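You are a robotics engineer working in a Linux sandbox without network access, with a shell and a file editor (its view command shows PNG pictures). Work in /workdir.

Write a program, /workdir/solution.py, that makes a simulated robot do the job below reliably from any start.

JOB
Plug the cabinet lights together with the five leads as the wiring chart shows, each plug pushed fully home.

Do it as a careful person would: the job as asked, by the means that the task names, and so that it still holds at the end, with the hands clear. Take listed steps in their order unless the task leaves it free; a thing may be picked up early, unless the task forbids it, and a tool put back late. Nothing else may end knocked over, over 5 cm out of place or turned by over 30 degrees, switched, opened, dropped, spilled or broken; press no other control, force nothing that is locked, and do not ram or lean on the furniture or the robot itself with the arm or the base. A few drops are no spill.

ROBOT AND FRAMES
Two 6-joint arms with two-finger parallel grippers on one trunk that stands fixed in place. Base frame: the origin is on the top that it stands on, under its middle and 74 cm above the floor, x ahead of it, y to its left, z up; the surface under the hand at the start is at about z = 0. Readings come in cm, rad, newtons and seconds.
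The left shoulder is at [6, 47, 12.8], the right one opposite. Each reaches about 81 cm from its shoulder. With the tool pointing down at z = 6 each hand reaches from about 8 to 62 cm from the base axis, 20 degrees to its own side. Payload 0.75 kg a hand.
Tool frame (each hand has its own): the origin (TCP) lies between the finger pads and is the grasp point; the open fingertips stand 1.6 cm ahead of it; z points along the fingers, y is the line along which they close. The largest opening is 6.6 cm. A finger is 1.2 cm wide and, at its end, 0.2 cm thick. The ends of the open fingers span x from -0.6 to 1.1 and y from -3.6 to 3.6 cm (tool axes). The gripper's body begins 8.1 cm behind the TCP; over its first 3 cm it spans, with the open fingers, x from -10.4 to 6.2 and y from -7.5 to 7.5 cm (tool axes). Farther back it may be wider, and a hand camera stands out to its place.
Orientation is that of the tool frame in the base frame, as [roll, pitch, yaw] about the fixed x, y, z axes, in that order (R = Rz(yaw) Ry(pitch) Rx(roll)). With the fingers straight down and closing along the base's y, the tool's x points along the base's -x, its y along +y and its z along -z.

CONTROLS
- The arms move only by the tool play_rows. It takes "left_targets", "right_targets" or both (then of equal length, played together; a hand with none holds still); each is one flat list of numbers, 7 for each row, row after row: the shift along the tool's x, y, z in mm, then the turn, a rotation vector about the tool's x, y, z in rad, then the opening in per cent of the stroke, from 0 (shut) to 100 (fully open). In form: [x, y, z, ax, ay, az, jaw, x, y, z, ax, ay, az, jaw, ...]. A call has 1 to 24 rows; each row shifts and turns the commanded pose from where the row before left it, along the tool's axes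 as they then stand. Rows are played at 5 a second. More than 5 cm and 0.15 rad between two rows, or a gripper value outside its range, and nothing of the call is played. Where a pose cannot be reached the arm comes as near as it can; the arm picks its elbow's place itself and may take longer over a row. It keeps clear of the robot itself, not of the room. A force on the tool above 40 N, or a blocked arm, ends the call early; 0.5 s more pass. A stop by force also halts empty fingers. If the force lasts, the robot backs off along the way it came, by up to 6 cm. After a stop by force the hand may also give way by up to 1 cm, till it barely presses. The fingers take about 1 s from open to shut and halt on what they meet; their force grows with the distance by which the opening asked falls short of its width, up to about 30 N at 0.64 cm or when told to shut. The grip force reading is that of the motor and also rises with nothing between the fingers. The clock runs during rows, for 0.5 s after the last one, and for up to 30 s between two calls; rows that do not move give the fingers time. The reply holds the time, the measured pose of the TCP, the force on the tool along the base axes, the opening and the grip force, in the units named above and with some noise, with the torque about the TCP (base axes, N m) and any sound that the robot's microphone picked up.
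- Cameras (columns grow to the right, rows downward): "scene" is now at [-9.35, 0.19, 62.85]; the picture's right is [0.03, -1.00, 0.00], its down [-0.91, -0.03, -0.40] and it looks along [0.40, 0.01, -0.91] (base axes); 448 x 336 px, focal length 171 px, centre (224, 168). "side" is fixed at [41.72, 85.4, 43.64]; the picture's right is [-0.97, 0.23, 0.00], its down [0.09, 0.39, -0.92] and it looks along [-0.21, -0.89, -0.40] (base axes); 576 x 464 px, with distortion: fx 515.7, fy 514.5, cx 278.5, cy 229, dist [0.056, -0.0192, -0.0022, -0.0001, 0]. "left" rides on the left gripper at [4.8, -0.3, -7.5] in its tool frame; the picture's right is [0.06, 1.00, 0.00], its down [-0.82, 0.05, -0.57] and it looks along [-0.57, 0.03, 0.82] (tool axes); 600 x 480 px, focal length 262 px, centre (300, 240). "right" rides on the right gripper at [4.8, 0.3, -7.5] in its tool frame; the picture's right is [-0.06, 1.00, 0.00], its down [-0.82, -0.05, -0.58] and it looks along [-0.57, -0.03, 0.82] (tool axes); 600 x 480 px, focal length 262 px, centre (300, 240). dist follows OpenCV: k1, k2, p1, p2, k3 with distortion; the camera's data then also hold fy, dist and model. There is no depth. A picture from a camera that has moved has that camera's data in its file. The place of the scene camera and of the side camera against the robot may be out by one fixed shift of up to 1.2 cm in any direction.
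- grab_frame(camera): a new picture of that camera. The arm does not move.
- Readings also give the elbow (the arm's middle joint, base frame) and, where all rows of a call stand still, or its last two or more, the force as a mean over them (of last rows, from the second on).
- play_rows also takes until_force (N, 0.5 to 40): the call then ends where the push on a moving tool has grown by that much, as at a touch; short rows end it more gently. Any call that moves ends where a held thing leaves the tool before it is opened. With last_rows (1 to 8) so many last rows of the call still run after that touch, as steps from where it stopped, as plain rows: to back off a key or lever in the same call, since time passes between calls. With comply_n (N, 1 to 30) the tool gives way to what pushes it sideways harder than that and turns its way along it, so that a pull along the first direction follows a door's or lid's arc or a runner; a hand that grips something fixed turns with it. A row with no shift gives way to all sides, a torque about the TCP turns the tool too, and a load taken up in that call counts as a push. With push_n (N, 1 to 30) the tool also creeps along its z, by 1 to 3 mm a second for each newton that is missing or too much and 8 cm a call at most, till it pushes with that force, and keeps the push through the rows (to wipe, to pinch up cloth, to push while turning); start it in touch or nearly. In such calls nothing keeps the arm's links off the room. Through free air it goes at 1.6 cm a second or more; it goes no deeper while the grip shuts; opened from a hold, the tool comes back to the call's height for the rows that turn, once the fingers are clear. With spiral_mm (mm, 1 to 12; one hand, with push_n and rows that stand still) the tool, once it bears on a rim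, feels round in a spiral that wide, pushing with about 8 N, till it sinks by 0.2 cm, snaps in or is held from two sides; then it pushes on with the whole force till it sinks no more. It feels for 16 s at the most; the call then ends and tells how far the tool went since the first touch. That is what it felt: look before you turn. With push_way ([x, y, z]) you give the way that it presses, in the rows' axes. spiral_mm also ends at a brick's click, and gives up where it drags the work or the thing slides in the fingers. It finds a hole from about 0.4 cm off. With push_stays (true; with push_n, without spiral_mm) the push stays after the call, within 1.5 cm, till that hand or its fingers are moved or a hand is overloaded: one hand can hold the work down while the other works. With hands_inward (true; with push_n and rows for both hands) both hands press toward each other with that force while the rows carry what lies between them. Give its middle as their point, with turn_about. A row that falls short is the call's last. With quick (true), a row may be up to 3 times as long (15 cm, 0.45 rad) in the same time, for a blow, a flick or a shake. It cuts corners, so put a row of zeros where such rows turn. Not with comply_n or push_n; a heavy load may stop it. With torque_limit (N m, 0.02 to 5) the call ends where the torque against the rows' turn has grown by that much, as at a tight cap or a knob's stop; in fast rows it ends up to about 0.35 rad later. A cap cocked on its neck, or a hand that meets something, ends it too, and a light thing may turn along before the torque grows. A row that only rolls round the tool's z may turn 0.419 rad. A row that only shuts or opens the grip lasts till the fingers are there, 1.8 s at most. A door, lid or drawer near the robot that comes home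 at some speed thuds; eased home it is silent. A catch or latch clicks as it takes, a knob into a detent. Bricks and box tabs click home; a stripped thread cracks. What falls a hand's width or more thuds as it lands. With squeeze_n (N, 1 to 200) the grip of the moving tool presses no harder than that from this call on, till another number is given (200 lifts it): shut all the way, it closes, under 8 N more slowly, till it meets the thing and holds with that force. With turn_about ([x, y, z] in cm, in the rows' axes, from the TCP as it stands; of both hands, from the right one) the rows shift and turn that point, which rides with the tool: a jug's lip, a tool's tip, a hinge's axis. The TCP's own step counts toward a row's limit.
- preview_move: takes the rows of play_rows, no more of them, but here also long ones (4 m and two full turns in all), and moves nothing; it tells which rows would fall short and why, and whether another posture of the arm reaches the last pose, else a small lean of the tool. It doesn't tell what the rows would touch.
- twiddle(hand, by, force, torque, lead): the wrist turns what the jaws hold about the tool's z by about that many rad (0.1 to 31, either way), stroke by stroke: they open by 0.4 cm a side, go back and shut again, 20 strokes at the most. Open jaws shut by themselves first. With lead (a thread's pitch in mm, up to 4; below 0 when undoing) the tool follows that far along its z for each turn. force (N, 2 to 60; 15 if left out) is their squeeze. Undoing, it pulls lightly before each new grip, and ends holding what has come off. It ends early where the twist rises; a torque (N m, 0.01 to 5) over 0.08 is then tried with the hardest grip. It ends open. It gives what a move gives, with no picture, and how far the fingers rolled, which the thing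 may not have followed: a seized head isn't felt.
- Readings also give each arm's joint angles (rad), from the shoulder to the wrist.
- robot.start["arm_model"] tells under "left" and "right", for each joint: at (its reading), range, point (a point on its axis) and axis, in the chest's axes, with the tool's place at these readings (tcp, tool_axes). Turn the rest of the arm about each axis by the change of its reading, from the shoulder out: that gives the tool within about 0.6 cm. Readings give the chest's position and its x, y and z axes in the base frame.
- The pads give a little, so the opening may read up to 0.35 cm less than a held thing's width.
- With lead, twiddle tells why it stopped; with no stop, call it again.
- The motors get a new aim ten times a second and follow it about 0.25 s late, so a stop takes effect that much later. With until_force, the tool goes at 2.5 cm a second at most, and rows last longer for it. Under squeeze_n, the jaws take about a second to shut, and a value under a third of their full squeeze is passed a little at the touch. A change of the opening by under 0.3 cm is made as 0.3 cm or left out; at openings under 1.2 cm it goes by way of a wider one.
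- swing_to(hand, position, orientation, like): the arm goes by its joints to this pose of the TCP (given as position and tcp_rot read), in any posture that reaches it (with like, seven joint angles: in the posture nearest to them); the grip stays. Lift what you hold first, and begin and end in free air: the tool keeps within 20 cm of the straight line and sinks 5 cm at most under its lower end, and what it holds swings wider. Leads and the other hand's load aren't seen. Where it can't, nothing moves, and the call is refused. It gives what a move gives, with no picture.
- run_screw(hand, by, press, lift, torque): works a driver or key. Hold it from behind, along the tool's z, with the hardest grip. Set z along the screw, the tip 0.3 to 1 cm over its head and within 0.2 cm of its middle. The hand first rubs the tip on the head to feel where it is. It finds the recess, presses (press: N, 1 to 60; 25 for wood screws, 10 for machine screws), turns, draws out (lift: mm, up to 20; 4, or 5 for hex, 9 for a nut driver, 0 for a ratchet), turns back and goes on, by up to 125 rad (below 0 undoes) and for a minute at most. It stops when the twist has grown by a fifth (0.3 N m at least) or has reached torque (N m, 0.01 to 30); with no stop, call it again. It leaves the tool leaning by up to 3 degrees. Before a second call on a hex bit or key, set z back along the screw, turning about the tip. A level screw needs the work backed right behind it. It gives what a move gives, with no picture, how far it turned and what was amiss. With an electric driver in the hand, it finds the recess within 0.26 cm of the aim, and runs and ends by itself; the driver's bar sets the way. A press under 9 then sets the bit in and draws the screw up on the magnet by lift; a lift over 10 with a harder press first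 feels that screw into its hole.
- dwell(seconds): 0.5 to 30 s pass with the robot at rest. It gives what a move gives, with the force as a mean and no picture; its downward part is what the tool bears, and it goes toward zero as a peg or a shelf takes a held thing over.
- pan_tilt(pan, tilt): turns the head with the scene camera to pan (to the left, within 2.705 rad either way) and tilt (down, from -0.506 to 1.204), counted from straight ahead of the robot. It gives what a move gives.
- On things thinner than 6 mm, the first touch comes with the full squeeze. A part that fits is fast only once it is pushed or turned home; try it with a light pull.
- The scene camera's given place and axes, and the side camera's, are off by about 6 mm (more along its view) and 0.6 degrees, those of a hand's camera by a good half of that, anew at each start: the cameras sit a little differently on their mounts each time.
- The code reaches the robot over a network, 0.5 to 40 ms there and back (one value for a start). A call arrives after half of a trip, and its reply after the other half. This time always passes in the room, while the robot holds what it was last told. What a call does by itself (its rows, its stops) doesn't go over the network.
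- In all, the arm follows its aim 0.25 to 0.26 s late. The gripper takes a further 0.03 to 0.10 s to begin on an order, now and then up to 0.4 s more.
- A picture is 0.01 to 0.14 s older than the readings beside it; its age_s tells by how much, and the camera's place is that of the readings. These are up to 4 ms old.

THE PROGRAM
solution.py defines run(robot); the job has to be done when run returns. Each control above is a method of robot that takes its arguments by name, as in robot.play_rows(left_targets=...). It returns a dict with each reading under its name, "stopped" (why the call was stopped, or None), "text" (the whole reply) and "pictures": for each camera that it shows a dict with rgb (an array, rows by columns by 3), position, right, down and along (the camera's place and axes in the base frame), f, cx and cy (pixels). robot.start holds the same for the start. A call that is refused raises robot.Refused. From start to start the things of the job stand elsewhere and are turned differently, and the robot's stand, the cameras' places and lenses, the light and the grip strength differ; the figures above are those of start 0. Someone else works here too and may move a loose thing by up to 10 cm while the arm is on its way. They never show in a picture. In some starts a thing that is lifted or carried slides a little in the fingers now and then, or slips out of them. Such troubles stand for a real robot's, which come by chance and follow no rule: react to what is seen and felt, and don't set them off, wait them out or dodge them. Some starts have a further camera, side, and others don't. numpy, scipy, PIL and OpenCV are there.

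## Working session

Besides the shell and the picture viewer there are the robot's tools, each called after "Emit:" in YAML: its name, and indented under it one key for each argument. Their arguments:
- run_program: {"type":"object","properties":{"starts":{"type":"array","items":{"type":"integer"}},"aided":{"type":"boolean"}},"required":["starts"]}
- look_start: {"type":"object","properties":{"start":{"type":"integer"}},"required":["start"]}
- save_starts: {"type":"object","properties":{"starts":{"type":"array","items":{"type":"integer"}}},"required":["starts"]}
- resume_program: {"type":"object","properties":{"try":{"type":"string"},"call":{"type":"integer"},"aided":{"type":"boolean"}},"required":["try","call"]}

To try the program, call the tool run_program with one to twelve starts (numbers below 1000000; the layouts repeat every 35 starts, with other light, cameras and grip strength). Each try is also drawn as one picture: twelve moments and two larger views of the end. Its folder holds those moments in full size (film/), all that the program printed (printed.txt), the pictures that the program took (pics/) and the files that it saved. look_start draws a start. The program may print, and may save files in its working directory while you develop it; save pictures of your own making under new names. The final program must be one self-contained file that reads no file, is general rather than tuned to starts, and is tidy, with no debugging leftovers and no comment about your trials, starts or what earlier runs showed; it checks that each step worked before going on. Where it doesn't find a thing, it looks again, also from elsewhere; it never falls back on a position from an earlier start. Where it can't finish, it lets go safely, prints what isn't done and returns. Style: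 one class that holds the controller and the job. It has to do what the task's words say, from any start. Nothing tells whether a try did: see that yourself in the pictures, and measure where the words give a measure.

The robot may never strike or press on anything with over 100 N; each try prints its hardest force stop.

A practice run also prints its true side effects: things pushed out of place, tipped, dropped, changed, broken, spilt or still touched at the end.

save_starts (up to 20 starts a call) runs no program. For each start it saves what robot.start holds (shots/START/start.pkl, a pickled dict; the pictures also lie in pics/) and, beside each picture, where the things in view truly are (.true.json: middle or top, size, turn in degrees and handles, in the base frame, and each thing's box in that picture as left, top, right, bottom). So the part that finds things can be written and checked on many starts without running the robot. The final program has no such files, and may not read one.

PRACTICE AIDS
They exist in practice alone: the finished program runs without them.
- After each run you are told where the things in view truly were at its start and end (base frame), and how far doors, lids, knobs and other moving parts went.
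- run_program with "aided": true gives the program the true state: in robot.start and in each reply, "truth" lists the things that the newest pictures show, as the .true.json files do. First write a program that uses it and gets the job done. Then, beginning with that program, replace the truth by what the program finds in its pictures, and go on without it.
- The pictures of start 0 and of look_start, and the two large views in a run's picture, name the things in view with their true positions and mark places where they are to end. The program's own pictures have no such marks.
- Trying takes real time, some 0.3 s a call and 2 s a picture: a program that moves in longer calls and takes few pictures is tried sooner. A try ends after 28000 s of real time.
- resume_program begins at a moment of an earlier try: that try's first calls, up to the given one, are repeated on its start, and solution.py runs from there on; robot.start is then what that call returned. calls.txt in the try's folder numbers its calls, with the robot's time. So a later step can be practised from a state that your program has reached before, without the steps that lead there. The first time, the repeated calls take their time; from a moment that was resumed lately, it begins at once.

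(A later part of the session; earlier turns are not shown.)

```bash
cd /workdir && cat src/50_leads.py src/55_plug.py
```

```text
    # ------------------------------------------------------------------ finding the leads

    def plug_stencils(self):
        """For each direction of the pin, weights that add up to 1 on a lone plug seen from above."""
        cells = (np.moveaxis(np.indices((73, 73)), 0, -1) - 36) * CELL
        stencils = []
        for yaw in np.arange(72) * np.pi / 36:
            x, y = cells @ self.way(yaw), np.abs(cells @ self.way(yaw + np.pi / 2))
            parts = [(-1.1, 1.1, 0, 0.3, 0.2), (-1.1, 1.1, 0.3, 0.55, 0.5), (-2.3, -1.4, 0, 0.3, 0.2), (-3.2, -2.4, 0, 0.15, 0.1),
                     (-1.1, 1.1, 0.8, 1.15, -0.35), (-2.8, -1.7, 0.5, 0.9, -0.15), (1.6, 2.6, 0.3, 0.7, -0.3), (2.5, 3.3, 0, 0.4, -0.2)]
            masks = [(x >= x0) & (x <= x1) & (y >= y0) & (y <= y1) for x0, x1, y0, y1, _ in parts]
            stencils.append((yaw, np.float32(sum(mask * part[4] / mask.sum() for mask, part in zip(masks, parts)))))
        return stencils

    def same_plug(self, a, b):
        apart = np.linalg.norm(a.at - b.at)
        return apart < 1.1 or apart < 2.2 and abs((a.at - b.at) @ self.way(b.yaw + np.pi / 2)) < 0.7

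    def plug_shapes(self, layer):
        """The score, place and heading of what looks like a plug in a layer seen from above, both ways round."""
        blur, padded = cv2.GaussianBlur(layer, (0, 0), 3.5), np.pad(layer, 50)
        for row, column in np.argwhere((blur > 0.55) & (blur == ndimage.maximum_filter(blur, 11))):
            piece = padded[row + 4:row + 97, column + 4:column + 97]
            scores = np.array([cv2.matchTemplate(piece, stencil, cv2.TM_CCORR) for _, stencil in self.stencils])
            first = np.unravel_index(scores.argmax(), scores.shape)[0]
            for turn in (0, 36):
                turns = (first + turn + np.arange(-3, 4)) % 72
                k, i, j = np.unravel_index(scores[turns].argmax(), scores[turns].shape)
                yield scores[turns[k], i, j], self.from_cells([column + j - 10, row + i - 10]), self.stencils[turns[k]][0]

    @staticmethod
    def new_end(at, height, yaw, score, socket=None):
        """An end of a lead; its score is 0 if the plug isn't seen. It is looked for again within its spread."""
        return Item(at=at, height=height, yaw=yaw, score=score, socket=socket, spread=1.2)

    def seated_end(self, name):
        return self.new_end(self.seated(name)[:2, 3], self.rail[2, 3], self.heading(self.rail), 1, name)

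    def plug_candidates(self, space):
        """What looks like a plug in a colour's space; a doubtful one comes both ways round."""
        found, plugs = [], []
        for first in range(0, 12, 3):
            height = LEVELS[first + 1]
            for score, at, yaw in self.plug_shapes(np.float32(space[first:first + 4]).max(0)):
                found.append(self.new_end(at, height, yaw, score - 0.06 * (height - HALF)))
        for plug in sorted(found, key=lambda plug: -plug.score):
            near = [other for other in plugs if self.same_plug(plug, other)]
            if plug.score > 0.4 and all(np.cos(plug.yaw - other.yaw) < 0 and plug.score > other.score - 0.2 for other in near):
                plugs.append(plug)
        return plugs[:12]

    def boot(self, plug):
        """Where the cord leaves a plug."""
        return np.r_[plug.at + BOOT * self.way(plug.yaw), plug.height]

    @staticmethod
    def varied(costs, states):
        """Picks cheap states of a search (x, y, z, yaw, slope), but not too many from one spot."""
        order = np.argsort(costs)
        cells = np.rint(states[order] / [0.25, 0.25, 0.4, 0.2, 0.3]) @ [1e9, 1e6, 1e4, 20, 1]
        order = order[np.sort(np.unique(cells, return_index=True)[1])]
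        spots = np.rint(states[order, :2] / 1.5) @ [1e3, 1]
        grouped = np.argsort(spots, kind="stable")
        ranks = np.arange(len(order)) - np.searchsorted(spots[grouped], spots[grouped])
        return order[grouped][np.argsort(costs[order][grouped] + 0.04 * ranks)[:500]]

    def trace(self, space, length, start, ends):
        """Follows a cord from a plug. For each end, and for none, gives the cost and the course of the best way."""
        bends = np.array(list(product((-0.4, -0.2, -0.08, 0, 0.08, 0.2, 0.4), (-0.2, 0, 0.2))))
        aside = np.array(list(product((-0.2, 0, 0.2), (-0.3, 0, 0.3) if start.socket else (-0.3, 0, 0.4, 0.8, 1.3))))
        places = self.boot(start) + np.c_[aside[:, :1] * self.way(start.yaw + np.pi / 2), aside[:, 1]]
        angles, costs = np.tile([start.yaw + np.pi, 0], (len(places), 1)), np.abs(aside).sum(1)
        history, best = [(places, None)], {}
        for count in range(1, int((length + 3) / STEP)):
            parents, bend = np.repeat(np.arange(len(places)), len(bends)), np.tile(bends, (len(places), 1))
            slopes = np.clip(angles[parents, 1] + bend[:, 1], -1.2, 1.2)
            yaws = angles[parents, 0] + bend[:, 0] / np.cos(slopes)
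            places = places[parents] + STEP * np.c_[self.way(yaws) * np.cos(slopes)[:, None], np.sin(slopes)]
            slopes[places[:, 2] < LEVELS[0]] = 0
            places[:, 2] = np.maximum(places[:, 2], LEVELS[0])
            costs = costs[parents] + STEP * (1 - self.probe(space, places) + 0.01 * places[:, 2]) + 2 * np.sum(bend ** 2, axis=1)
            keep = self.varied(costs, np.c_[places, yaws, slopes])
            places, angles, costs = places[keep], np.c_[yaws[keep], slopes[keep]], costs[keep]
            history.append((places, parents[keep]))
            short = length - count * STEP
            totals = {None: costs} if 0 <= short - 1 < STEP else {}
            for k, end in enumerate(ends if short < 4 else []):
                off = (places - self.boot(end)) / [0.4, 0.4, 0.8]
                totals[k] = costs + np.sum(off ** 2, axis=1) + 3 * (1 - np.cos(angles[:, 0] - end.yaw)) + short ** 2 + 0.15 * short
            for key, total in totals.items():
                if total.min() < best.get(key, [np.inf])[0]:
                    best[key] = (total.min(), count, total.argmin())
        courses = {}
        for key, (cost, count, index) in best.items():
            course = []
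            for places, parents in history[count:0:-1]:
                course.append(places[index])
                index = parents[index]
            courses[key] = (cost, np.array(course[::-1]))
        return courses

    def seated(self, name):
        """The pose of a plug that is home in this socket."""
        return self.socket(name) @ self.frame([-BODY, 0, 0])

    def is_empty(self, views, name, colour):
        """Whether the views show that no plug of this colour stands in the socket."""
        top = self.apply(self.seated(name), list(product(np.linspace(-1, 1, 6), (-0.3, 0, 0.3), (HALF,))))
        shares = []
        for view in views:
            pixels = self.project(view, top).T[::-1]
            if np.linalg.norm(view.camera[:3, 3] - top[0]) < 38 and ndimage.map_coordinates(self.arms[view.hand].free, pixels, order=0).all():
                shares.append(ndimage.map_coordinates(self.tints(view)[..., COLOURS.index(colour)], pixels, order=1).mean())
        return len(shares) > 1 and np.percentile(shares, 75) < 0.62

    @staticmethod
    def finished(ends):
        return any({end.socket for end in ends} == set(names) for _, *names in CHART)

    def recalled(self, ends):
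        """How much it speaks for two ends being one lead's that they were so before."""
        if self.finished(ends):
            return 2.5 * SURE
        return SURE * any(all(np.linalg.norm(new.at - old.at) < old.spread for new, old in zip(ends, olds))
                          for lead in self.leads if lead.margin > SURE for olds in (lead.ends, lead.ends[::-1]))

    def pairings(self, space, length, ends):
        """The ways to make a lead of one or two of these ends: their costs, the ends' numbers and the cord's course."""
        traces = [self.trace(space, length, end, ends) for end in ends]
        flaws = [30 * max(0.8 - end.score, 0) for end in ends]
        for i, trace in enumerate(traces):
            yield trace[None][0] + 25 + flaws[i], (i,), trace[None][1]
            for j in range(i + 1, len(ends)):
                ways = [trace[j], (traces[j][i][0], traces[j][i][1][::-1])]
                if np.linalg.norm(self.boot(ends[i]) - self.boot(ends[j])) < length + 1:
                    ways.append((trace[None][0] + 18, trace[None][1]))
                cost, course = min(ways, key=lambda way: way[0])
                yield cost + flaws[i] + flaws[j] - self.recalled([ends[i], ends[j]]), (i, j), course

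    def find_leads(self, space, colour):
        """The leads of a colour, each with its ends, its cord's course and the margin by which that pairing is the best."""
        jobs = [names for shade, *names in CHART if shade == colour]
        ends = [self.seated_end(name) for names in jobs for name in names if name in self.plugged]
        seated = set(range(len(ends)))
        ends += self.plug_candidates(space) if len(ends) < 2 * len(jobs) else []
        same = [next(i for i, other in enumerate(ends) if self.same_plug(end, other)) for end in ends]
        choices = sorted(self.pairings(space, CORDS[colour], ends), key=lambda choice: choice[0])
        choices = [choice for k, choice in enumerate(choices) if k < 26 or len(choice[1]) == 1 and choice[1][0] in seated]
        options = []
        for count in range(len(jobs) + 1):
            for chosen in combinations(choices, count):
                used = [same[i] for _, pair, _ in chosen for i in pair]
                if len(set(used)) == len(used) and set(used) >= seated:
                    options.append((sum(cost for cost, _, _ in chosen) + 45 * (len(jobs) - count), chosen))
        least, best = min(options, key=lambda option: option[0], default=(0, []))
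        leads = []
        for cost, pair, course in best:
            rivals = [total for total, chosen in options if {same[i] for i in pair} not in [{same[i] for i in other} for _, other, _ in chosen]]
            step = course[-1] - course[-4]
            hidden = self.new_end(course[-1, :2], course[-1, 2], np.arctan2(step[1], step[0]), 0)
            leads.append(Item(colour=colour, ends=[*(ends[i] for i in pair), hidden][:2], course=course, doubt=cost,
                              margin=min(rivals, default=np.inf) - least))
        return leads
    # ------------------------------------------------------------------ a plug's exact pose

    def plug_parts(self):
        """The corners of a plug's body, boot, pin and the start of its cord."""
        ring = self.way(np.arange(12) * np.pi / 6)
        square = np.array([(y * a, z * b) for a, b in ((HALF, 0.5), (0.5, HALF)) for y in (-1, 1) for z in (-1, 1)])
        sections = [((-BODY, square), (BODY, square)), ((-BODY, 0.42 * ring), (BOOT, 0.28 * ring)),
                    ((BODY, 0.33 * ring), (PIN, 0.33 * ring)), ((BOOT + 0.1, 0.3 * ring), (BOOT - 1, 0.4 * ring))]
        return [np.array([(x, *point) for x, section in part for point in section]) for part in sections]

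    def outline(self, view, pose, colour):
        """Points on the outline of a plug's body and boot, and the outward normals there.

        A white plug's sides take on the table's hue, so only its top counts."""
        parts = [self.parts[0][self.parts[0][:, 2] > (0 if colour == "white" else -1)], *self.parts[1:]]
        flats = [np.float32(self.project(view, self.apply(pose, part))) for part in parts]
        hulls = [cv2.convexHull(flat, returnPoints=False).ravel() for flat in flats]
        points, normals = [], []
        for k in (0, 1):
            for a, b in zip(hulls[k], np.roll(hulls[k], -1)):
                edge = flats[k][b] - flats[k][a]
                count = int(np.linalg.norm(edge) / np.linalg.norm(np.ptp(flats[0], axis=0)) * 18)
                for share in (np.arange(count) + 0.5) / max(count, 1):
                    pixel = tuple(map(float, flats[k][a] + share * edge))
                    if all(cv2.pointPolygonTest(flats[n][hulls[n]], pixel, True) < -1 for n in range(4) if n != k):
                        points.append(parts[k][a] + share * (parts[k][b] - parts[k][a]))
                        normals.append([edge[1], -edge[0]] / np.linalg.norm(edge))
        return np.array(points).reshape(-1, 3), np.array(normals).reshape(-1, 2)

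    def fit_plug(self, views, colour, stance, spreads):
        """Fits the plug's outline to its colour in the views. Gives its stance and the share of the outline seen."""
        images = [self.tints(view)[..., COLOURS.index(colour)] for view in views]
        first = stance = np.array(stance, float)
        for reach in (0.5, 0.4, 0.3, 0.2, 0.15, 0.15):
            marks, count = [], 0
            for view, image in zip(views, images):
                points, normals = self.outline(view, self.posed(stance), colour)
                pixels = self.project(view, self.apply(self.posed(stance), points))
                steps = np.arange(-20, 21) * 0.5
                lines = np.moveaxis((pixels[:, None] + normals[:, None] * steps[:, None])[..., ::-1], -1, 0)
                values = ndimage.map_coordinates(image, lines, order=1)
                shown = ndimage.map_coordinates(self.arms[view.hand].free, lines, order=0)[:, 16:25].all(1)
                falls = np.maximum(values[:, :-4] - values[:, 4:], 0)
                window = reach * view.f / np.linalg.norm(stance[:3] - view.camera[:3, 3])
                best = np.argmax(falls * np.exp(-0.5 * (steps[2:-2] / window) ** 2), axis=1)
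                near = falls ** 2 * (np.abs(np.arange(falls.shape[1]) - best[:, None]) <= 3) + 1e-9
                good = shown & (falls[np.arange(len(best)), best] > 0.2)
                edges = np.sum(pixels * normals, axis=1) + near @ steps[2:-2] / near.sum(1)
                marks.append((view, points[good], normals[good], edges[good]))
                count += shown.sum()

            def misfits(values):
                pose = self.posed(values)
                return np.concatenate([np.sum(self.project(view, self.apply(pose, points)) * normals, axis=1) - edges - values[6]
                                       for view, points, normals, edges in marks])

            def costs(values):
                misfit = misfits(values)
                return np.r_[np.sign(misfit) * np.sqrt(np.log1p((misfit / (5 * reach)) ** 2)) * 5 * reach,
                             (values[:6] - first) / spreads, values[6] / 0.5]

            values = least_squares(costs, np.r_[stance, 0], method="lm").x
            stance = values[:6]
        return stance, np.sum(np.abs(misfits(values)) < 1.2) / max(count, 1)

    def inspect(self, views, plug, colour):
        """The stance of a plug that was seen from afar, by close views; None if it isn't there."""
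        near = [other for other in self.plug_candidates(self.carve(views)[COLOURS.index(colour)])
                if np.linalg.norm(other.at - plug.at) < 2]
        seen = max(near, key=lambda other: other.score + 0.05 * np.cos(other.yaw - plug.yaw), default=plug)
        if np.cos(seen.yaw - plug.yaw) < 0.7:
            return None
        fits = []
        for height in (HALF, 1.0, 1.5, 2.3, 3.2):
            if abs(height - seen.height) < 1.2 and all(share < 0.8 for _, share in fits):
                fits.append(self.fit_plug(views, colour, [*seen.at, height, 0, 0, seen.yaw], [1, 1, 0.3, 0.1, 0.15, 0.3]))
        stance, share = max(fits, key=lambda fit: fit[1])
        self.fit = (stance.copy(), share, seen, near)  # dev
        if share < 0.45 or np.linalg.norm(stance[:2] - plug.at) > 2.5:
            return None
        if stance[2] < HALF + 0.2 and abs(stance[4]) < 0.1:
            stance[2], stance[4] = HALF + 0.3 * (stance[2] - HALF), 0
        return stance
```

```bash
cd /workdir && cat src/60_hands.py src/80_job.py
```

```text
    # ------------------------------------------------------------------ where a hand can go

    def room(self, pose, width):
        """The least gap between the hand and the rail, the plugs in it or the robot's own parts."""
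        points = [(x, side * (width / 2 + 0.2 + 0.4 * rise), FINGERTIP - rise) for rise in range(9)
                  for x in (-0.26 - 0.15 * rise, 0.74 + 0.3 * rise) for side in (-1, 0, 1)]
        points += [*product((-10.4, -5, 0), (-3.5, 3.5), (-8.1,)), *product((0, 6.2), (-7.5, 0, 7.5), (-8.1,))]
        points = self.apply(pose, points)
        x, y, z = self.apply(np.linalg.inv(self.rail), points).T
        gaps = [np.max([-x, np.abs(y) - 32, z - 1.85], axis=0), np.max([-x - 0.35, np.abs(y) - 32, z + 1.6], axis=0)]
        gaps += [np.max([BOOT - BODY - 1 - x, np.abs(y - SOCKETS[name]) - HALF, z - HALF], axis=0) for name in self.plugged]
        gaps += [np.maximum(np.linalg.norm(points[:, :2] - centre, axis=1) - radius, points[:, 2] - height)
                 for centre, radius, height in POSTS]
        return np.min(gaps)

    def raised(self, pose, height):
        return self.frame([0, 0, height - pose[2, 3]]) @ pose

    def effort(self, hand, pose):
        """What it costs to bring the hand down to this pose; infinite if it can't be done."""
        if self.room(pose, OPENING) < 0.2 or self.room(self.raised(pose, CARRY_HEIGHT), STROKE) < 0.2:
            return np.inf
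        low, high = self.posture(hand, pose), self.posture(hand, self.raised(pose, CARRY_HEIGHT))
        if low is None or high is None:
            return np.inf
        return 4 * max(0.85 - high[2], 0) + 30 * max(low[2] - 2.52, 0) + 8 * max(abs(high[5]) - 2.8, 0)

    def grip_pose(self, stance, lean=(0, 0, 0), lowest=0.17):
        """The tool's pose round a plug's body, the fingertips no lower than that."""
        pose = self.posed([*stance[:3], 0, *stance[4:]]) @ self.posed([0, 0, 0, *lean]) @ DOWN @ self.frame([-0.09, 0, -1.17])
        tips = self.apply(pose, list(product((-0.26, 0.74), (-OPENING / 2 - 0.2, OPENING / 2 + 0.2), (FINGERTIP,))))
        return self.frame([0, 0, max(lowest - 0.07 - tips[:, 2].min(), 0)]) @ pose

    def usual_hold(self, pitch=0.0):
        """A plug's pose in the tool's frame, if it is gripped just as meant."""
        return np.linalg.inv(self.grip_pose([0, 0, 9, 0, 0, 0], (0, pitch, 0))) @ self.frame([0, 0, 9])

    def at_socket(self, mouth, held, roll, depth):
        """The tool's pose that has the held plug's pin that deep in the socket."""
        return mouth @ self.frame([depth - PIN, 0, 0], [roll, 0, 0]) @ np.linalg.inv(held)

    # ------------------------------------------------------------------ taking and putting down

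    def rise(self, hand, height):
        pose = self.tool(hand)
        return pose[2, 3] > height - 0.5 or self.glide(hand, self.raised(pose, height), step=1.5)

    def travel(self, hand, goal, **pace):
        """Goes to a pose in free air, round the camera's post."""
        start, stops = self.tool(hand), []
        for pose in (start, goal):
            if pose[0, 3] < 15 and np.linalg.norm(goal[:3, 3] - start[:3, 3]) > 10:
                stops.append(self.frame([17 - pose[0, 3], 0, 0]) @ pose)
        return self.glide(hand, *[stop for stop in stops if self.posture(hand, stop) is not None], goal, **pace)

    def park(self, hand):
        goal = self.tool_pose(26, 40 * HANDS[hand], 26)
        if np.linalg.norm(self.tool(hand)[:3, 3] - goal[:3, 3]) > 3:
            self.rise(hand, 12)
            self.arms[hand].jaw = STROKE
            self.travel(hand, goal, step=4.0)

    def close_views(self, hand, grip, sides):
        """Views of the place of a grip: from that many sides, and last from above."""
        self.park("left" if hand == "right" else "right")
        above, poses, views = self.raised(grip, CARRY_HEIGHT), [], []
        for side in (-1, 1):
            choices = [self.frame([0, 0, rise]) @ above @ self.frame([-2, side * out, 0]) for out, rise in ((6, -1), (6, 1), (4, 1))]
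            poses += [pose for pose in choices if self.room(pose, STROKE) > 0.8 and self.posture(hand, pose) is not None][:1]
        self.arms[hand].jaw = STROKE
        if not self.travel(hand, self.frame([0, 0, 1]) @ above):
            return []
        for pose in [*poses[:sides], above]:
            if not self.glide(hand, pose):
                return []
            views.append(self.look(hand))
        return views

    def clasp(self, hand, grip, widths):
        """Goes down to the grip and shuts the fingers. Lets go again unless they hold something of such a width."""
        self.arms[hand].jaw = OPENING
        if self.glide(hand, self.frame([0, 0, 2.8]) @ grip, step=1.2):
            for height in (1.8, 1.0, 0.4, 0, 0, 0):
                free = self.edge_on(hand, self.frame([0, 0, height]) @ grip)
                off = np.abs(self.apply(np.linalg.inv(grip) @ self.tool(hand), [0, 0, 1]) - [0, 0, 1])
                if not free or not height and off.max() < 0.12:
                    break
            if free and off.max() < 0.5 and widths[0] < self.set_jaw(hand, 0) < widths[1]:
                return True
        self.let_go(hand)
        return False

    def let_go(self, hand):
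        """Opens the fingers and draws them straight up."""
        self.set_jaw(hand, OPENING)
        pose = self.tool(hand)
        self.glide(hand, pose @ self.frame([0, 0, -2.5]), step=0.8)
        self.rise(hand, CARRY_HEIGHT + 1)

    def take_plug(self, hand, plug, lean, lowest):
        """Grips a loose plug. Gives its pose in the tool's frame, or None."""
        views = self.close_views(hand, self.grip_pose([*plug.at, HALF, 0, 0, plug.yaw], lean), 2)
        stance = self.inspect(views, plug) if views else None
        if stance is None:
            return None
        grip = self.grip_pose(stance, lean, lowest)
        if self.room(grip, OPENING) < 0.05 or self.posture(hand, grip) is None or not self.clasp(hand, grip, (0.9, 1.75)):
            return None
        stance[2] += HALF * (np.cos(lean[0]) + abs(np.sin(lean[0])) - 1)
        held = self.stance(DOWN @ np.linalg.inv(self.tool(hand)) @ self.posed(stance))
        return DOWN @ self.posed([held[0], 0, held[2], 0, held[4], np.pi * (np.cos(lean[2]) < 0)])

    def take_cord(self, hand, hold, colour):
        views = self.close_views(hand, self.tool_pose(*hold.at, FINGERTIP, 0, 0, hold.yaw + hold.turn), 0)
        if not views:
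            return False
        own = self.chart(views)[0][..., COLOURS.index(colour)]
        offsets = np.arange(-0.8, 0.81, 0.1)
        places = hold.at + offsets[:, None] * self.way(hold.yaw + np.pi / 2)
        strength = np.mean([self.sample(own, places + step * self.way(hold.yaw)) for step in (-0.4, 0, 0.4)], axis=0)
        if strength.max() < 0.5:
            return False
        place = places[np.argmax(ndimage.uniform_filter1d(strength, 3) - 0.3 * np.abs(offsets))]
        return self.clasp(hand, self.tool_pose(*place, FINGERTIP - 0.03, 0, 0, hold.yaw + hold.turn), (0.15, 0.6))

    def carry(self, hand, goal, towards):
        """Lifts what is held, giving its cord slack, and brings it over the goal. Puts it back if the cord is caught."""
        start, width = self.tool(hand), self.state[hand + "_width"]
        back = np.r_[towards - start[:2, 3], 0]
        lifted = self.raised(self.frame(back * 3 / max(np.linalg.norm(back), 3)) @ start, CARRY_HEIGHT)
        if self.posture(hand, lifted) is None or self.room(lifted, width) < 0.2:
            lifted = self.raised(start, CARRY_HEIGHT)
        if (self.glide(hand, self.frame([0, 0, 2.5]) @ start, lifted, step=1.0, rows=3)
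                and self.travel(hand, self.raised(goal, CARRY_HEIGHT), step=1.5, rows=2)
                and self.state[hand + "_width"] > 0.6 * width):
            return True
        if self.state[hand + "_width"] > 0.12:
            self.travel(hand, self.raised(start, self.tool(hand)[2, 3]), step=1.5)
            self.glide(hand, self.frame([0, 0, 0.4]) @ start, step=1.0)
        self.let_go(hand)
        return False

    def lay_down(self, hand, goal):
        """Carries what is held to a place on the table, and lets go of it. Tells whether it got there."""
        if not self.carry(hand, goal, goal[:2, 3]):
            return False
        self.glide(hand, goal, step=1.0)
        self.let_go(hand)
        return True

    # ------------------------------------------------------------------ plugging in

    def pin(self, hand, mouth, held):
        """Where the held pin's tip is, seen from a socket's mouth."""
        return self.apply(np.linalg.inv(mouth) @ self.tool(hand) @ held, [PIN, 0, 0])

    def press(self, hand, mouth, held, roll):
        """Steers the pin up to the socket and pushes for as long as it gives way. Tells whether it snapped home."""
        snaps, depths = self.snaps, []
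        for depth, gain in RUN_UP:
            aside = (1 - gain) * self.pin(hand, mouth, held) * [0, 1, 1]
            self.edge_on(hand, self.at_socket(mouth @ self.frame(aside), held, roll, depth))
        for force in np.arange(0, FULL_PUSH - 1, PUSH_STEP):
            x, y, z = self.pin(hand, mouth, held)
            depths.append(x)
            self.robot.note("press", force=force, depth=x, off=np.array([y, z]))
            if self.snaps > snaps or force >= 10 and x < 0.5 and x - depths[-4] < 0.05:
                break
            # A shoulder that trails by much soon counts as blocked, so the rest of the push then comes at once.
            strained = abs(self.arms[hand].command[0] - self.joints(hand)[0]) > 0.112
            goal = self.frame(mouth[:3, :3] @ [0.05, -0.3 * y, -0.3 * z]) @ self.tool(hand)
            if not self.edge_on(hand, goal, (FULL_PUSH - force if strained else PUSH_STEP) * mouth[:3, 0]) or strained:
                break
        self.relax(hand)
        return self.snaps > snaps

    def wiggle(self, hand, mouth, held, roll):
        """Shoves a plug that sticks in its socket, turned a little this way and that. Tells whether it snapped home."""
        snaps = self.snaps
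        for turn in WIGGLES:
            turned = mouth @ self.frame(turn=[0, *turn])
            self.edge_on(hand, self.at_socket(turned, held, roll, self.pin(hand, mouth, held)[0]), FULL_PUSH * mouth[:3, 0])
            self.relax(hand)
            if self.snaps > snaps:
                return True
        return False

    def push_home(self, hand, name, roll):
        """Takes a fresh grip on a plug that stands in its socket, and shoves it. Tells whether it is still there."""
        mouth, held = self.socket(name), self.usual_hold()
        for _ in range(3):
            if not self.clasp(hand, self.at_socket(mouth, held, roll, 0.65), (0.9, 1.75)):
                return False
            snapped = self.wiggle(hand, mouth, held, roll)
            self.let_go(hand)
            if snapped:
                self.unsure.discard(name)
                return True
        self.unsure.add(name)
        return True

    def plug_in(self, hand, name, held, roll):
        """Brings the held plug home in the socket and lets go of it, trying round about where it misses."""
        mouth = self.socket(name)
        for attempt in range(3):
            aim = mouth @ self.frame([0, *RETRIES[self.misses[name] % len(RETRIES)]]) if attempt else mouth
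            self.misses[name] += attempt > 0
            if not self.glide(hand, *[self.at_socket(aim, held, roll, depth) for depth in (-2.6, -1.5)], step=0.8):
                return False
            view = self.look(hand)
            hole = self.see_hole(view, mouth, 0.4, np.ones(view.rgb.shape[:2]))
            self.robot.note("aim", hole=None if hole is None else self.apply(np.linalg.inv(mouth), hole), held=held, mouth=mouth)
            if hole is not None:
                aim = self.frame(0.6 * (hole - mouth[:3, 3])) @ aim
            home = self.press(hand, aim, held, roll)
            self.look(hand)  # dev
            if not home:
                depth = self.pin(hand, aim, held)[0]
                self.glide(hand, self.frame(-1.2 * mouth[:3, 0]) @ self.tool(hand), step=0.5)
                if self.pin(hand, aim, held)[0] < depth - 0.55:
                    continue
                self.relax(hand)
                home = self.wiggle(hand, aim, held, roll)
            self.let_go(hand)
            return home or self.push_home(hand, name, roll)
        return False
    # ------------------------------------------------------------------ the job

    def scan(self, hand, stances):
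        """Views from these stances, which are given for the left hand, with angles in degrees."""
        self.park("left" if hand == "right" else "right")
        self.rise(hand, 12)
        self.anchor(hand)
        self.arms[hand].jaw, side, views = STROKE, HANDS[hand], []
        for x, y, z, roll, pitch, yaw in stances:
            if self.travel(hand, self.tool_pose(x, side * y, z, *np.radians([side * roll, pitch, side * yaw])), step=4.0):
                views.append(self.look(hand))
        return views

    def survey(self, first, aside):
        """Views of the whole table, starting with that hand, from stances that are moved aside by so much."""
        stances = np.add(SURVEY, [0, aside, 0, 0, 0, 0])
        return [view for hand in sorted(HANDS, key=lambda hand: hand != first) for view in self.scan(hand, stances)]

    def get_bearings(self):
        """Learns the arms' errors and finds the rail. Gives views of the table, or None."""
        for hand in HANDS:
            self.anchor(hand)
        table, close = [], []
        for attempt in range(2):
            for hand in HANDS:
                table += self.scan(hand, np.add(SURVEY, [0, 3 * attempt, 2 * attempt, 0, 0, 0]))
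                close += self.scan(hand, np.add(CLOSE_SCAN, [0, 4 * attempt, attempt, 0, 0, 0]))
            if self.calibrate(table + close) < 0.4 and self.find_rail(table + close):
                return table
        return None

    def take_stock(self, views):
        """Finds which plugs are still in their sockets, and how the unfinished leads lie."""
        for colour, *names in CHART:
            for name in self.plugged & set(names):
                if self.is_empty(views, name, colour):
                    self.plugged.remove(name)
        tints, seen = self.chart(views)
        self.leads = self.find_leads(tints, seen)
        self.table = Item(tints=tints, any=tints.max(2))

    def connect(self, move):
        """Takes a plug to its socket. One that sits badly in the fingers or won't go in is laid down in the open."""
        hand, partner = move.hand, move.partner
        held = self.take_plug(hand, move.plug, move.lean, move.lowest)
        if held is None:
            return False
        self.look(hand)  # dev
        self.robot.note("held", held=held)
        if self.state[hand + "_width"] < 1.17:
            slack = partner.at + 3 * BOOT * self.way(partner.yaw) if partner.socket else move.at - 5 * self.way(move.plug.yaw)
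            if not self.carry(hand, self.at_socket(self.socket(move.socket), held, move.roll, -2.6), slack):
                return False
            if self.plug_in(hand, move.socket, held, move.roll):
                self.plugged.add(move.socket)
                return True
            self.failures[hand, move.socket] += 1
        if 0.12 < self.state[hand + "_width"] < 1.9:
            self.glide(hand, self.frame(-1.5 * self.rail[:3, 0]) @ self.tool(hand), step=0.8)
            goal = self.resting_pose(move)
            if goal is not None:
                self.lay_down(hand, goal)
                return False
        self.let_go(hand)
        return False

    def shift(self, move):
        """Moves a lead, by its plug or by its cord, to where it is easier to take."""
        self.shifted[move.lead.colour] += 1
        if move.along:
            taken = self.take_cord(move.hand, move, move.lead.colour)
        else:
            taken = self.take_plug(move.hand, move.plug, move.lean, move.lowest) is not None
        return taken and self.lay_down(move.hand, move.goal)

    def work(self):
        views = self.get_bearings()
        if views is None:
            print("The rail's sockets could not be found.")
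            return
        stalled, hand = 0, "left"
        for _ in range(MOVES):
            self.take_stock(views)
            move = self.next_move()
            self.robot.note("plan", tints=cv2.imencode(".png", np.uint8(255 * self.table.tints))[1], leads=[Item(**{k: v for k, v in vars(l).items() if k != "clutter"}) for l in self.leads], move=move and Item(**{**vars(move), "lead": Item(**{k: v for k, v in vars(move.lead).items() if k != "clutter"})}), plugged=set(self.plugged), arms=pickle.dumps(self.arms), rail=self.rail, setbacks=list(self.setbacks), order=[(p.job, bool(p.move.socket), p.costs[i]) for p, i in getattr(self, "steps", [])], more=dict(misses=self.misses.copy(), failures=self.failures.copy(), shifted=self.shifted.copy(), unsure=set(self.unsure)))
            if len(self.plugged) == len(SOCKETS) or stalled > 14:
                break
            stalled += 1
            if move is not None:
                hand = move.hand
                if not (self.connect(move) if move.socket else self.shift(move)):
                    self.setbacks.append(move.at)
                elif move.socket:
                    stalled, self.setbacks = 0, []
                    self.shifted.clear()
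            views = self.survey(hand, (0, 2, -2)[stalled % 3])

    def run(self):
        self.work()
        for hand in HANDS:
            self.park(hand)
        for colour, *names in CHART:
            if not self.plugged >= set(names):
                print(f"Not done: the {colour} lead from {names[0]} to {names[1]}.")
        for name in self.unsure & self.plugged:
            print(f"The plug in {name} wasn't heard to snap home.")
```

```bash
cd /workdir && cat src/70_plan.py tools/job.py tools/devwrap.py tools/build.py tools/rep.py tools/plans.py tools/surveys.py tools/see.py
```

```text
    # ------------------------------------------------------------------ choosing the next move

    def open_sockets(self, lead):
        """The sockets that a loose end of this lead may go into, each with the socket for its other end."""
        pairs = [pair for colour, *names in CHART if colour == lead.colour for pair in (names, names[::-1])]
        return [(name, other) for name, other in pairs if name not in self.plugged
                and (other == lead.ends[0].socket if lead.ends[0].socket else other not in self.plugged)]

    def landing(self, at, yaw, inner):
        """How much of any lead lies where the fingertips come down on both sides of a place."""
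        spots = np.array(list(product(np.linspace(-0.6, 0.4, 6), np.outer([-1, 1], np.linspace(inner, 1.4, 4)).ravel())))
        places = at + spots[:, :1] * self.way(yaw) + spots[:, 1:] * self.way(yaw + np.pi / 2)
        return np.sort(self.sample(self.table.any, places))[-3:].mean()

    def crowding(self, plug):
        """What other leads and earlier setbacks add to the cost of gripping a plug, and how low the fingers may go."""
        beside = self.landing(plug.at, plug.yaw, 1.0) > 0.6
        top = plug.at + np.linspace(-1.1, 1.1, 12)[:, None] * self.way(plug.yaw)
        covered = max(self.sample(self.table.tints[..., k], top).max() for k in (1, 2) if COLOURS[k] != plug.colour) > 0.6
        touching = any(end is not plug and not end.socket and np.linalg.norm(end.at - plug.at) < 2
                       for lead in self.leads for end in lead.ends)
        return 3 * beside + 14 * covered + 4 * touching + self.setback(plug.at), 0.5 if beside else 0.17

    def setback(self, at):
        return sum(5 * (np.linalg.norm(place - at, axis=-1) < 1.5) for place in self.setbacks)

    def best_lean(self, hand, plug, turn=0.0):
        best = (np.inf, None)
        for cost, (roll, pitch, yaw) in LEANS:
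            if cost < best[0]:
                lean = (roll, pitch, yaw + turn)
                cost += self.effort(hand, self.grip_pose([*plug.at, HALF, 0, 0, plug.yaw], lean))
                best = min(best, (cost, lean), key=lambda choice: choice[0])
        return best

    def best_roll(self, hand, name, pitch=0.0):
        """The cost of plugging into this socket with this hand, and the roll about the pin that it takes."""
        mouth = self.socket(name)
        basic = 0.05 * abs(mouth[1, 3] - self.arms[hand].points[0][1]) + 3 * self.failures[hand, name]
        return min((basic + 12 * abs(roll) + self.effort(hand, self.at_socket(mouth, self.usual_hold(pitch), roll, 0.5)), roll)
                   for roll in (0, -0.2 * HANDS[hand]))

    def awkward(self, hand, at, yaw):
        """A rough cost of having the hand down at such places and headings."""
        out = at - self.arms[hand].points[0][:2]
        reach, turn = np.linalg.norm(out, axis=-1), np.abs(self.wrap(yaw - np.arctan2(out[..., 1], out[..., 0])))
        to_rail = (self.rail[:2, 3] - at) @ self.rail[:2, 0]
        to_post = np.linalg.norm(at + 2 * self.way(yaw) - POSTS[3][0], axis=-1)
        return 2 * np.maximum([reach - 54, 22 - reach, 6 - to_rail, 15 - to_post, 8 * (turn - 2.6)], 0).sum(0)

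    def clutter(self, lead):
        """What it costs a plug of this lead to come to rest at each cell, among the other leads."""
        others = np.uint8(self.table.any > 0.6)
        own = np.r_[[lead.ends[0].at], lead.course, [lead.ends[1].at]]
        cv2.polylines(others, [np.int32((own - GRID[0, 0]) / CELL)[:, ::-1].copy()], False, 0, 17)
        return 25 * cv2.GaussianBlur(np.float32(others), (0, 0), 15)

    def in_loops(self, at):
        """How far these places lie where each lead of the chart will hang, from 0 to 1."""
        x, y = np.moveaxis((at - self.rail[:2, 3]) @ self.rail[:2, :2], -1, 0)
        within = [np.minimum(SOCKETS[first] - y, y - SOCKETS[second]) for _, first, second in CHART]
        return np.stack([np.clip(1 + side / 4, 0, 1) * np.clip((17 + x) / 4, 0, 1) for side in within], -1)

    def dragged(self, end, puller, length):
        """How a loose plug comes to lie when its cord is pulled to a place."""
        away = end.at - puller
        far = np.linalg.norm(away, axis=-1)
        return Item(at=puller + away * np.minimum(length / far, 1)[..., None],
                    yaw=np.where(far < length, end.yaw, np.arctan2(away[..., 1], away[..., 0])))

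    def later(self, lead, plug, name):
        """A rough cost of taking a plug to this socket, once it lies as foreseen."""
        costs = [self.awkward(hand, plug.at, plug.yaw) + self.table.sockets[hand, name][0] for hand in HANDS]
        return np.minimum(np.min(costs, axis=0), SHIFT_COST + 6) + self.sample(lead.clutter, plug.at)

    def prospect(self, lead, move, costs, first, second, name, other):
        """What it comes to if this move is made, a first plug goes into the named socket and the second follows."""
        covers = self.in_loops(first.at)
        if other not in self.plugged:
            second = self.dragged(second, self.apply(self.socket(name), [-6, 0, 0])[:2], CORDS[lead.colour] + 1)
            costs, covers = costs + self.later(lead, second, other), covers + self.in_loops(second.at)
        job = next(k for k, row in enumerate(CHART) if name in row)
        return Item(move=move, job=job, costs=np.atleast_1d(costs), covers=COVER_COST * np.atleast_2d(covers))

    def insertions(self, lead):
        """The prospects of taking one of this lead's plugs straight to a socket."""
        for (plug, partner), hand in product((lead.ends, lead.ends[::-1]), HANDS):
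            gripping, lean = self.best_lean(hand, plug) if plug.score and not plug.socket else (np.inf, None)
            for name, other in self.open_sockets(lead) if lean else []:
                crowding, lowest = self.crowding(plug)
                plugging, roll = self.best_roll(hand, name, lean[1]) if lean[1] else self.table.sockets[hand, name]
                cost = crowding + gripping + plugging + 0.03 * np.linalg.norm(self.socket(name)[:2, 3] - plug.at)
                move = Item(lead=lead, plug=plug, partner=partner, hand=hand, at=plug.at, lean=lean, lowest=lowest,
                            along=0, turn=0, socket=name, roll=roll)
                yield self.prospect(lead, move, cost + 0.2 * lead.doubt, plug, partner, name, other)

    def holds(self, lead, plug, partner, course):
        """The ways to take hold of a lead at or near a plug, whose cord takes this course."""
        for hand, turn in product(HANDS, (0, np.pi)):
            hold = dict(lead=lead, plug=plug, partner=partner, hand=hand, turn=turn, socket=None)
            if plug.score:
                (crowding, lowest), (cost, lean) = self.crowding(plug), self.best_lean(hand, plug, turn)
                yield Item(**hold, cost=cost + crowding, at=plug.at, yaw=plug.yaw, along=0, lean=lean, lowest=lowest)
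            for k in range(3, len(course) - 12, 3):
                step = course[k - 2] - course[k + 2]
                yaw, along = np.arctan2(step[1], step[0]), 0.4 * k - BOOT
                own = self.sample(self.table.tints[..., COLOURS.index(lead.colour)], course[k - 2:k + 3]).min()
                cost = 3 + 0.25 * along + 10 * (self.landing(course[k], yaw, 0.55) > 0.6) + 10 * (own < 0.5)
                cost += self.setback(course[k]) + self.effort(hand, self.tool_pose(*course[k], FINGERTIP, 0, 0, yaw + turn))
                yield Item(**hold, cost=cost, at=course[k], yaw=yaw, along=along)

    def shifts(self, hold, cost):
        """The prospects of laying a lead down elsewhere by this hold, for each of the resting places."""
        lead, partner, length = hold.lead, hold.partner, CORDS[hold.lead.colour] - hold.along
        away = RESTS - partner.at - BOOT * self.way(partner.yaw)
        yaws, slack = np.arctan2(away[:, 1], away[:, 0]), length - np.linalg.norm(away, axis=1)
        plug = Item(at=RESTS + hold.along * self.way(yaws), yaw=yaws) if hold.along < 7 else self.dragged(hold.plug, RESTS, hold.along)
        costs = cost + 2 * self.awkward(hold.hand, RESTS, yaws + hold.turn) + 0.04 * np.linalg.norm(RESTS - hold.at, axis=1)
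        costs += 0.1 * np.maximum(slack - 10, 0) + 10 * (np.linalg.norm(plug.at - hold.plug.at, axis=1) < 4) + self.setback(plug.at)
        costs += 100 * (slack < 3) if partner.socket else 0
        move, moved = Item(**{**vars(hold), "socket": None}, yaws=yaws + hold.turn), self.dragged(partner, RESTS, length + 4)
        for name, other in self.open_sockets(lead):
            for first, second in [(plug, moved), (moved, plug)][:1 if partner.socket else 2]:
                yield self.prospect(lead, move, costs + self.later(lead, first, name), first, second, name, other)

    def prospects(self, lead):
        lead.clutter = self.clutter(lead)
        found = list(self.insertions(lead))
        for (plug, partner), course in ((lead.ends, lead.course), (lead.ends[::-1], lead.course[::-1])):
            holds = [] if plug.socket else sorted(self.holds(lead, plug, partner, course), key=lambda hold: hold.cost)
            for hold in holds[:3]:
                found += self.shifts(hold, SHIFT_COST + hold.cost + 3 * self.shifted[lead.colour] + 0.2 * lead.doubt)
        return [prospect for prospect in found if np.isfinite(prospect.costs).any()]

    @staticmethod
    def cheapest(prospects, done):
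        """The best of these prospects when these jobs come before it: its cost, itself and its resting place's number."""
        totals = [prospect.costs + prospect.covers[:, list(done)].sum(1) for prospect in prospects]
        best = np.argmin([total.min() for total in totals])
        return totals[best].min(), prospects[best], totals[best].argmin()

    def best_order(self, prospects, left, done, known):
        """The cheapest way to finish the leads that are left: its cost, and a prospect with a resting place for each."""
        if (left, done) not in known:
            choices = []
            for k, job in product(left, set(range(len(CHART))) - done):
                fitting = [prospect for prospect in prospects[k] if prospect.job == job]
                if fitting:
                    cost, *step = self.cheapest(fitting, done)
                    rest, steps = self.best_order(prospects, left - {k}, done | {job}, known)
                    waiting = sum(bool(self.leads[other].ends[0].socket) for other in left - {k})
                    choices.append((cost + 8 * waiting + 0.9 * rest, [step, *steps]))
            known[left, done] = min(choices, key=lambda choice: choice[0], default=(40 * len(left), []))
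        return known[left, done]

    def can_rest(self, prospect, index):
        """Works out the pose in which a shift ends. Rules the place out if the hand can't take that pose."""
        move = prospect.move
        move.goal = self.tool_pose(*RESTS[index], 2.2, 0, 0, move.yaws[index])
        if np.isinf(self.effort(move.hand, move.goal)):
            prospect.costs[index] = np.inf
        return np.isfinite(prospect.costs[index])

    def next_move(self):
        """The first move of the best order, or a later shift whose lead would be covered by then."""
        self.table.sockets = {(hand, name): self.best_roll(hand, name) for hand in HANDS for name in set(SOCKETS) - self.plugged}
        prospects = [self.prospects(lead) for lead in self.leads]
        for _ in range(40):
            steps = self.best_order(prospects, frozenset(range(len(prospects))), frozenset(), {})[1]
            if not steps:
                break
            early = [(prospect, index) for k, (prospect, index) in enumerate(steps) if not prospect.move.socket
                     and any(self.in_loops(prospect.move.at)[before.job] > 0.3 for before, _ in steps[:k])]
            prospect, index = (early + steps)[0]
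            self.steps = steps  # dev
            if prospect.move.socket or self.can_rest(prospect, index):
                return prospect.move
        return None

    def resting_pose(self, move):
        """Where to lay down a plug that didn't go in, or None."""
        partner = move.partner
        if not partner.socket:
            partner = Item(**vars(self.dragged(partner, self.socket(move.socket)[:2, 3], CORDS[move.lead.colour] + 4)), socket=None)
        prospects = list(self.shifts(Item(**{**vars(move), "partner": partner}), 0))
        for _ in range(40):
            _, prospect, index = self.cheapest(prospects, [])
            if self.can_rest(prospect, index):
                return prospect.move.goal
        return None
def main(r):
    s=CabinetWiring(r); r.job=s
    def trace(name):
        f=getattr(s,name)
        def g(*a,**k):
            n=r.n; out=f(*a,**k); r.note('ret',name=name,out=out,first=n,args=[x for x in a if isinstance(x,(str,float,int,tuple,np.ndarray))]); return out
        setattr(s,name,g)
    for n in ('calibrate','find_rail','inspect','clasp','take_plug','take_cord','carry','press','plug_in','connect','shift','wiggle','push_home','lay_down'): trace(n)
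    try: s.run()
    finally:
        r.note('end',arms=s.arms,rail=s.rail,plugged=s.plugged)
        print('plugged',len(s.plugged),'calls',r.n)
import pickle, traceback, time
np.set_printoptions(precision=2, suppress=True, linewidth=200)
class Logged:
    """dev only: records every call and reply"""
    def __init__(s, robot):
        s._r=robot; s.start=robot.start; s.Refused=robot.Refused; s.log=[]; s.n=0; s.keep('start',{},robot.start)
    def keep(s,name,kw,rep):
        r=dict(rep); r['pictures']={c:dict(p,rgb=cv2.imencode('.png',p['rgb'])[1]) for c,p in rep.get('pictures',{}).items()}
        s.log.append((name,kw,r))
    def note(s,tag,**kw): s.log.append(('note',dict(kw,tag=tag,call=s.n),{}))
    def __getattr__(s,name):
        f=getattr(s._r,name)
        def call(**kw):
            s.n+=1; rep=f(**kw); s.keep(name,kw,rep); return rep
        return call
    def save(s): pickle.dump(s.log,open('log.pkl','wb'))
def run(robot):
    r=Logged(robot)
    try: main(r)
    except Exception: print(traceback.format_exc()[-1500:])
    r.save(); print('cpu %.0f'%time.process_time())
import sys,glob
parts=[open(f).read() for f in sorted(glob.glob('/workdir/src/[0-9]*.py'))]
s=parts[0]+''.join('\n'+p for p in parts[1:])
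open('/workdir/core.py','w').write(s)
if len(sys.argv)>1 and sys.argv[1]=='final': open('/workdir/solution.py','w').write(s)
elif len(sys.argv)>1: open('/workdir/solution.py','w').write(s+'\n'+open('/workdir/tools/devwrap.py').read()+'\n'+open(sys.argv[1]).read())
from lib import *
import core,os
from core import *
def raw(d): return pickle.load(open(d+'/log.pkl','rb'))
def report(d,verbose=0):
    L=raw(d); line=''; pr=[]; print('==',d); out=[]; T=0
    for n,kw,r in L:
        T=r.get('time',T)
        if n=='note':
            t=kw['tag']
            if t=='plan':
                m=kw['move']
                if line: out.append(line)
                line='c%d [%s] '%(kw['call'],' '.join('%s%s%.0f'%(l.colour[0],'' if l.ends[1].score else '?',l.doubt) for l in kw['leads']))
                if m: line+='%s %s (%.0f,%.0f,%.0f°) >%s '%(m.hand[0],m.lead.colour[0],*m.plug.at,np.degrees(m.plug.yaw),(m.socket[:3]+m.socket[-2:]+(' lean%s'%(m.lean,) if any(m.lean) else '')+(' roll' if m.roll else '')+(' high' if m.lowest>.3 else '')) if m.socket else 'SHIFT along %.0f turn %.0f to %s'%(m.along,m.turn,np.int32(m.goal[:2,3])))
                else: line+='none plugged %d '%len(kw['plugged'])
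            elif t=='press': pr.append(kw)
            elif t=='held': line+='w%.2f '%W[m.hand] if W[m.hand]>1.12 or W[m.hand]<1.05 else ''
            elif t=='aim' and verbose>1: line+='hole%s '%(None if kw['hole'] is None else kw['hole'][1:])
            elif t=='ret':
                nm,o=kw['name'],kw['out']
                if nm=='calibrate': line+='cal %.2f '%o
                elif nm=='inspect': line+='insp None ' if o is None else ('z%.2f p%.0f '%(o[2],np.degrees(o[4])) if o[2]>.75 or o[4] or verbose>1 else '')
                elif nm=='press':
                    line+='P(%.0fN %.2f%s) '%(pr[-1]['force'],pr[-1]['depth'],'' if o else ' MISS c%d'%kw['call'])+(' '.join('%.2f'%q['depth'] for q in pr)+' %s '%pr[0]['off'] if verbose>1 else ''); pr=[]
                elif nm in('wiggle','push_home'): line+='%s:%d '%(nm,o)
                elif nm in('clasp','carry','take_cord','find_rail','shift','lay_down') and not o: line+=nm.upper()+'-FAIL(c%d) '%kw['call']
        else:
            if 'left_width' in r: W={h:r[h+'_width'] for h in HANDS}
            if r.get('stopped'): line+='STOP[%s] '%r['stopped'][:24]
            elif 'now the measured' in r.get('text',''): line+='SHORT '
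    out.append(line)
    clean=lambda l: 'P(' in l and not any(k in l for k in('MISS','FAIL','STOP','SHORT',' z',' w1.',' w0.','?'))
    for l in out:
        if verbose or not clean(l): print(l)
    print('   moves',len(out)-2,'clean',sum(map(clean,out)),'time %.0f'%T)
if __name__=='__main__':
    for d in sys.argv[2:]: report(d,int(sys.argv[1]))
# usage: plans.py RUN:call ... : the chart and the chosen move at the plan made at (or before) that call
from lib import *
from core import *
ims=[]
for arg in sys.argv[1:]:
    d,call=arg.split(':'); L=pickle.load(open('runs/'+d+'/log.pkl','rb')); s=CabinetWiring(Fake(L))
    kw=[kw for n,kw,r in L if n=='note' and kw['tag']=='plan' and kw['call']<=int(call)][-1]; s.rail=kw['rail']
    im=paint(np.float32(cv2.imdecode(kw['tints'],1))/255)
    px=lambda p:tuple(np.int32((np.asarray(p)[:2]-GRID[0,0])/CELL)[::-1])
    for n in SOCKETS: cv2.circle(im,px(s.socket(n)[:2,3]),5,(0,255,0) if n in kw['plugged'] else (90,90,255),-1)
    for l in kw['leads']:
        for p in l.course[::2]: cv2.circle(im,px(p),1,(0,200,255),-1)
        for e in l.ends: cv2.arrowedLine(im,px(e.at),px(e.at+3*s.way(e.yaw)),(0,255,0),1)
    m=kw['move']
    if m: cv2.line(im,px(m.at),px(s.socket(m.socket)[:2,3] if m.socket else m.goal[:2,3]),(255,0,255),1)
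    im=np.ascontiguousarray(im[80:480,120:1080][::-1,::-1]); cv2.putText(im,arg,(2,14),0,.5,(0,255,255)); ims.append(im)
ims+=[0*ims[0]]*(len(ims)%2); save('a',np.vstack([np.hstack(ims[i:i+2]) for i in range(0,len(ims),2)]))
# cache of the surveys of a run: for each plan its views, state and the truth
from lib import *
from core import *
import os
def surveys(d):
    L=pickle.load(open('/workdir/runs/'+d+'/log.pkl','rb')); s=CabinetWiring(Fake(L)); pics=[]; out=[]; c=0
    for n,kw,r in L[1:]:
        if n!='note': c+=1
        if 'left_position' in r: s.state=r
        if n=='grab_frame': pics.append((kw['camera'],r['pictures'][kw['camera']],s.state,r.get('truth',[])))
        if n=='note' and kw['tag']=='plan':
            high=[p for p in pics if p[2][p[0]+'_position'][2]>15][-12:]
            out.append(Item(run=d,call=kw['call'],kw=kw,pics=high,start=L[0][2])); pics=[]
    return out
def setup(S):
    s=CabinetWiring(Fake([(0,0,S.start)])); s.arms=pickle.loads(S.kw['arms']); s.rail=S.kw['rail']; s.plugged=set(S.kw['plugged']); V=[]; truth={}
    for h,p,state,tr in S.pics:
        s.state=state; V.append(s.new_view(h,dict(p,rgb=cv2.imdecode(p['rgb'],1))))
        for t in tr:
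            if 'plug' in t['name']: truth[t['name'],tuple(np.round(t['centre'],0))]=t
    return s,V,list(truth.values())
_c={}
def get(arg):
    d,call=arg.split(':')
    if d not in _c: _c.clear(); _c[d]=surveys(d)
    return [S for S in _c[d] if S.call<=int(call)][-1]
def top(im): return np.ascontiguousarray(im[80:480,120:1080][::-1,::-1])
def sheet(ims,name='a',cols=2):
    ims=ims+[0*ims[0]]*(-len(ims)%cols); save(name,np.vstack([np.hstack(ims[i:i+cols]) for i in range(0,len(ims),cols)]))
# usage: see.py RUN:call ... : perception on a logged survey, drawn; with truth
from surveys import *
def truth_of(S):
    tr=S.pics[-1][3]; P=[t for t in tr if 'plug' in t['name']]
    return [(P[i]['name'].split()[0],np.array([P[i]['centre'],P[i+1]['centre']])) for i in range(0,len(P)-1,2)]
def perceive(S):
    s,V,T=setup(S); t0=time.time(); sp=s.carve(V); t1=time.time()
    s.leads=[l for k,c in enumerate(COLOURS) for l in s.find_leads(sp[k],c)]
    return s,sp,(t1-t0,time.time()-t1)
def draw(s,sp,S,label):
    im=paint(np.clip((np.moveaxis(np.float32(sp[:,:2].max(1)),0,-1)-0.4*np.float32(sp[:,:2].max((0,1)))[...,None])/0.6,0,1))//2+paint(np.clip(np.moveaxis(np.float32(sp.max(1)),0,-1)-.4,0,1))//2
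    px=lambda p:tuple(np.int32((np.asarray(p)[:2]-GRID[0,0])/CELL)[::-1].tolist())
    for n in SOCKETS: cv2.circle(im,px(s.socket(n)[:2,3]),5,(0,255,0) if n in s.plugged else (90,90,255),-1)
    for k,l in enumerate(s.leads):
        col=[(0,200,255),(255,0,255),(0,255,100),(255,255,255),(255,255,255)][k]
        for p in l.course[::2]: cv2.circle(im,px(p),1+int(p[2]>1.5),col,-1)
        for e in l.ends: cv2.arrowedLine(im,px(e.at),px(e.at+3*s.way(e.yaw)),(0,255,0) if e.score else (255,0,0),1)
    im=top(im); cv2.putText(im,label+' '+' '.join('%s%.0f/%.0f'%(l.colour[0],l.doubt,min(l.margin,99)) for l in s.leads),(2,14),0,.5,(0,255,255)); return im
if __name__=='__main__':
    ims=[]
    for arg in sys.argv[1:]:
        S=get(arg); s,sp,t=perceive(S); ims.append(draw(s,sp,S,arg)); print(arg,'%.1f %.1f'%t,' '.join('%.2f@%.1f'%(e.score,e.height) for l in s.leads for e in l.ends if not e.socket))
    sheet(ims)
```

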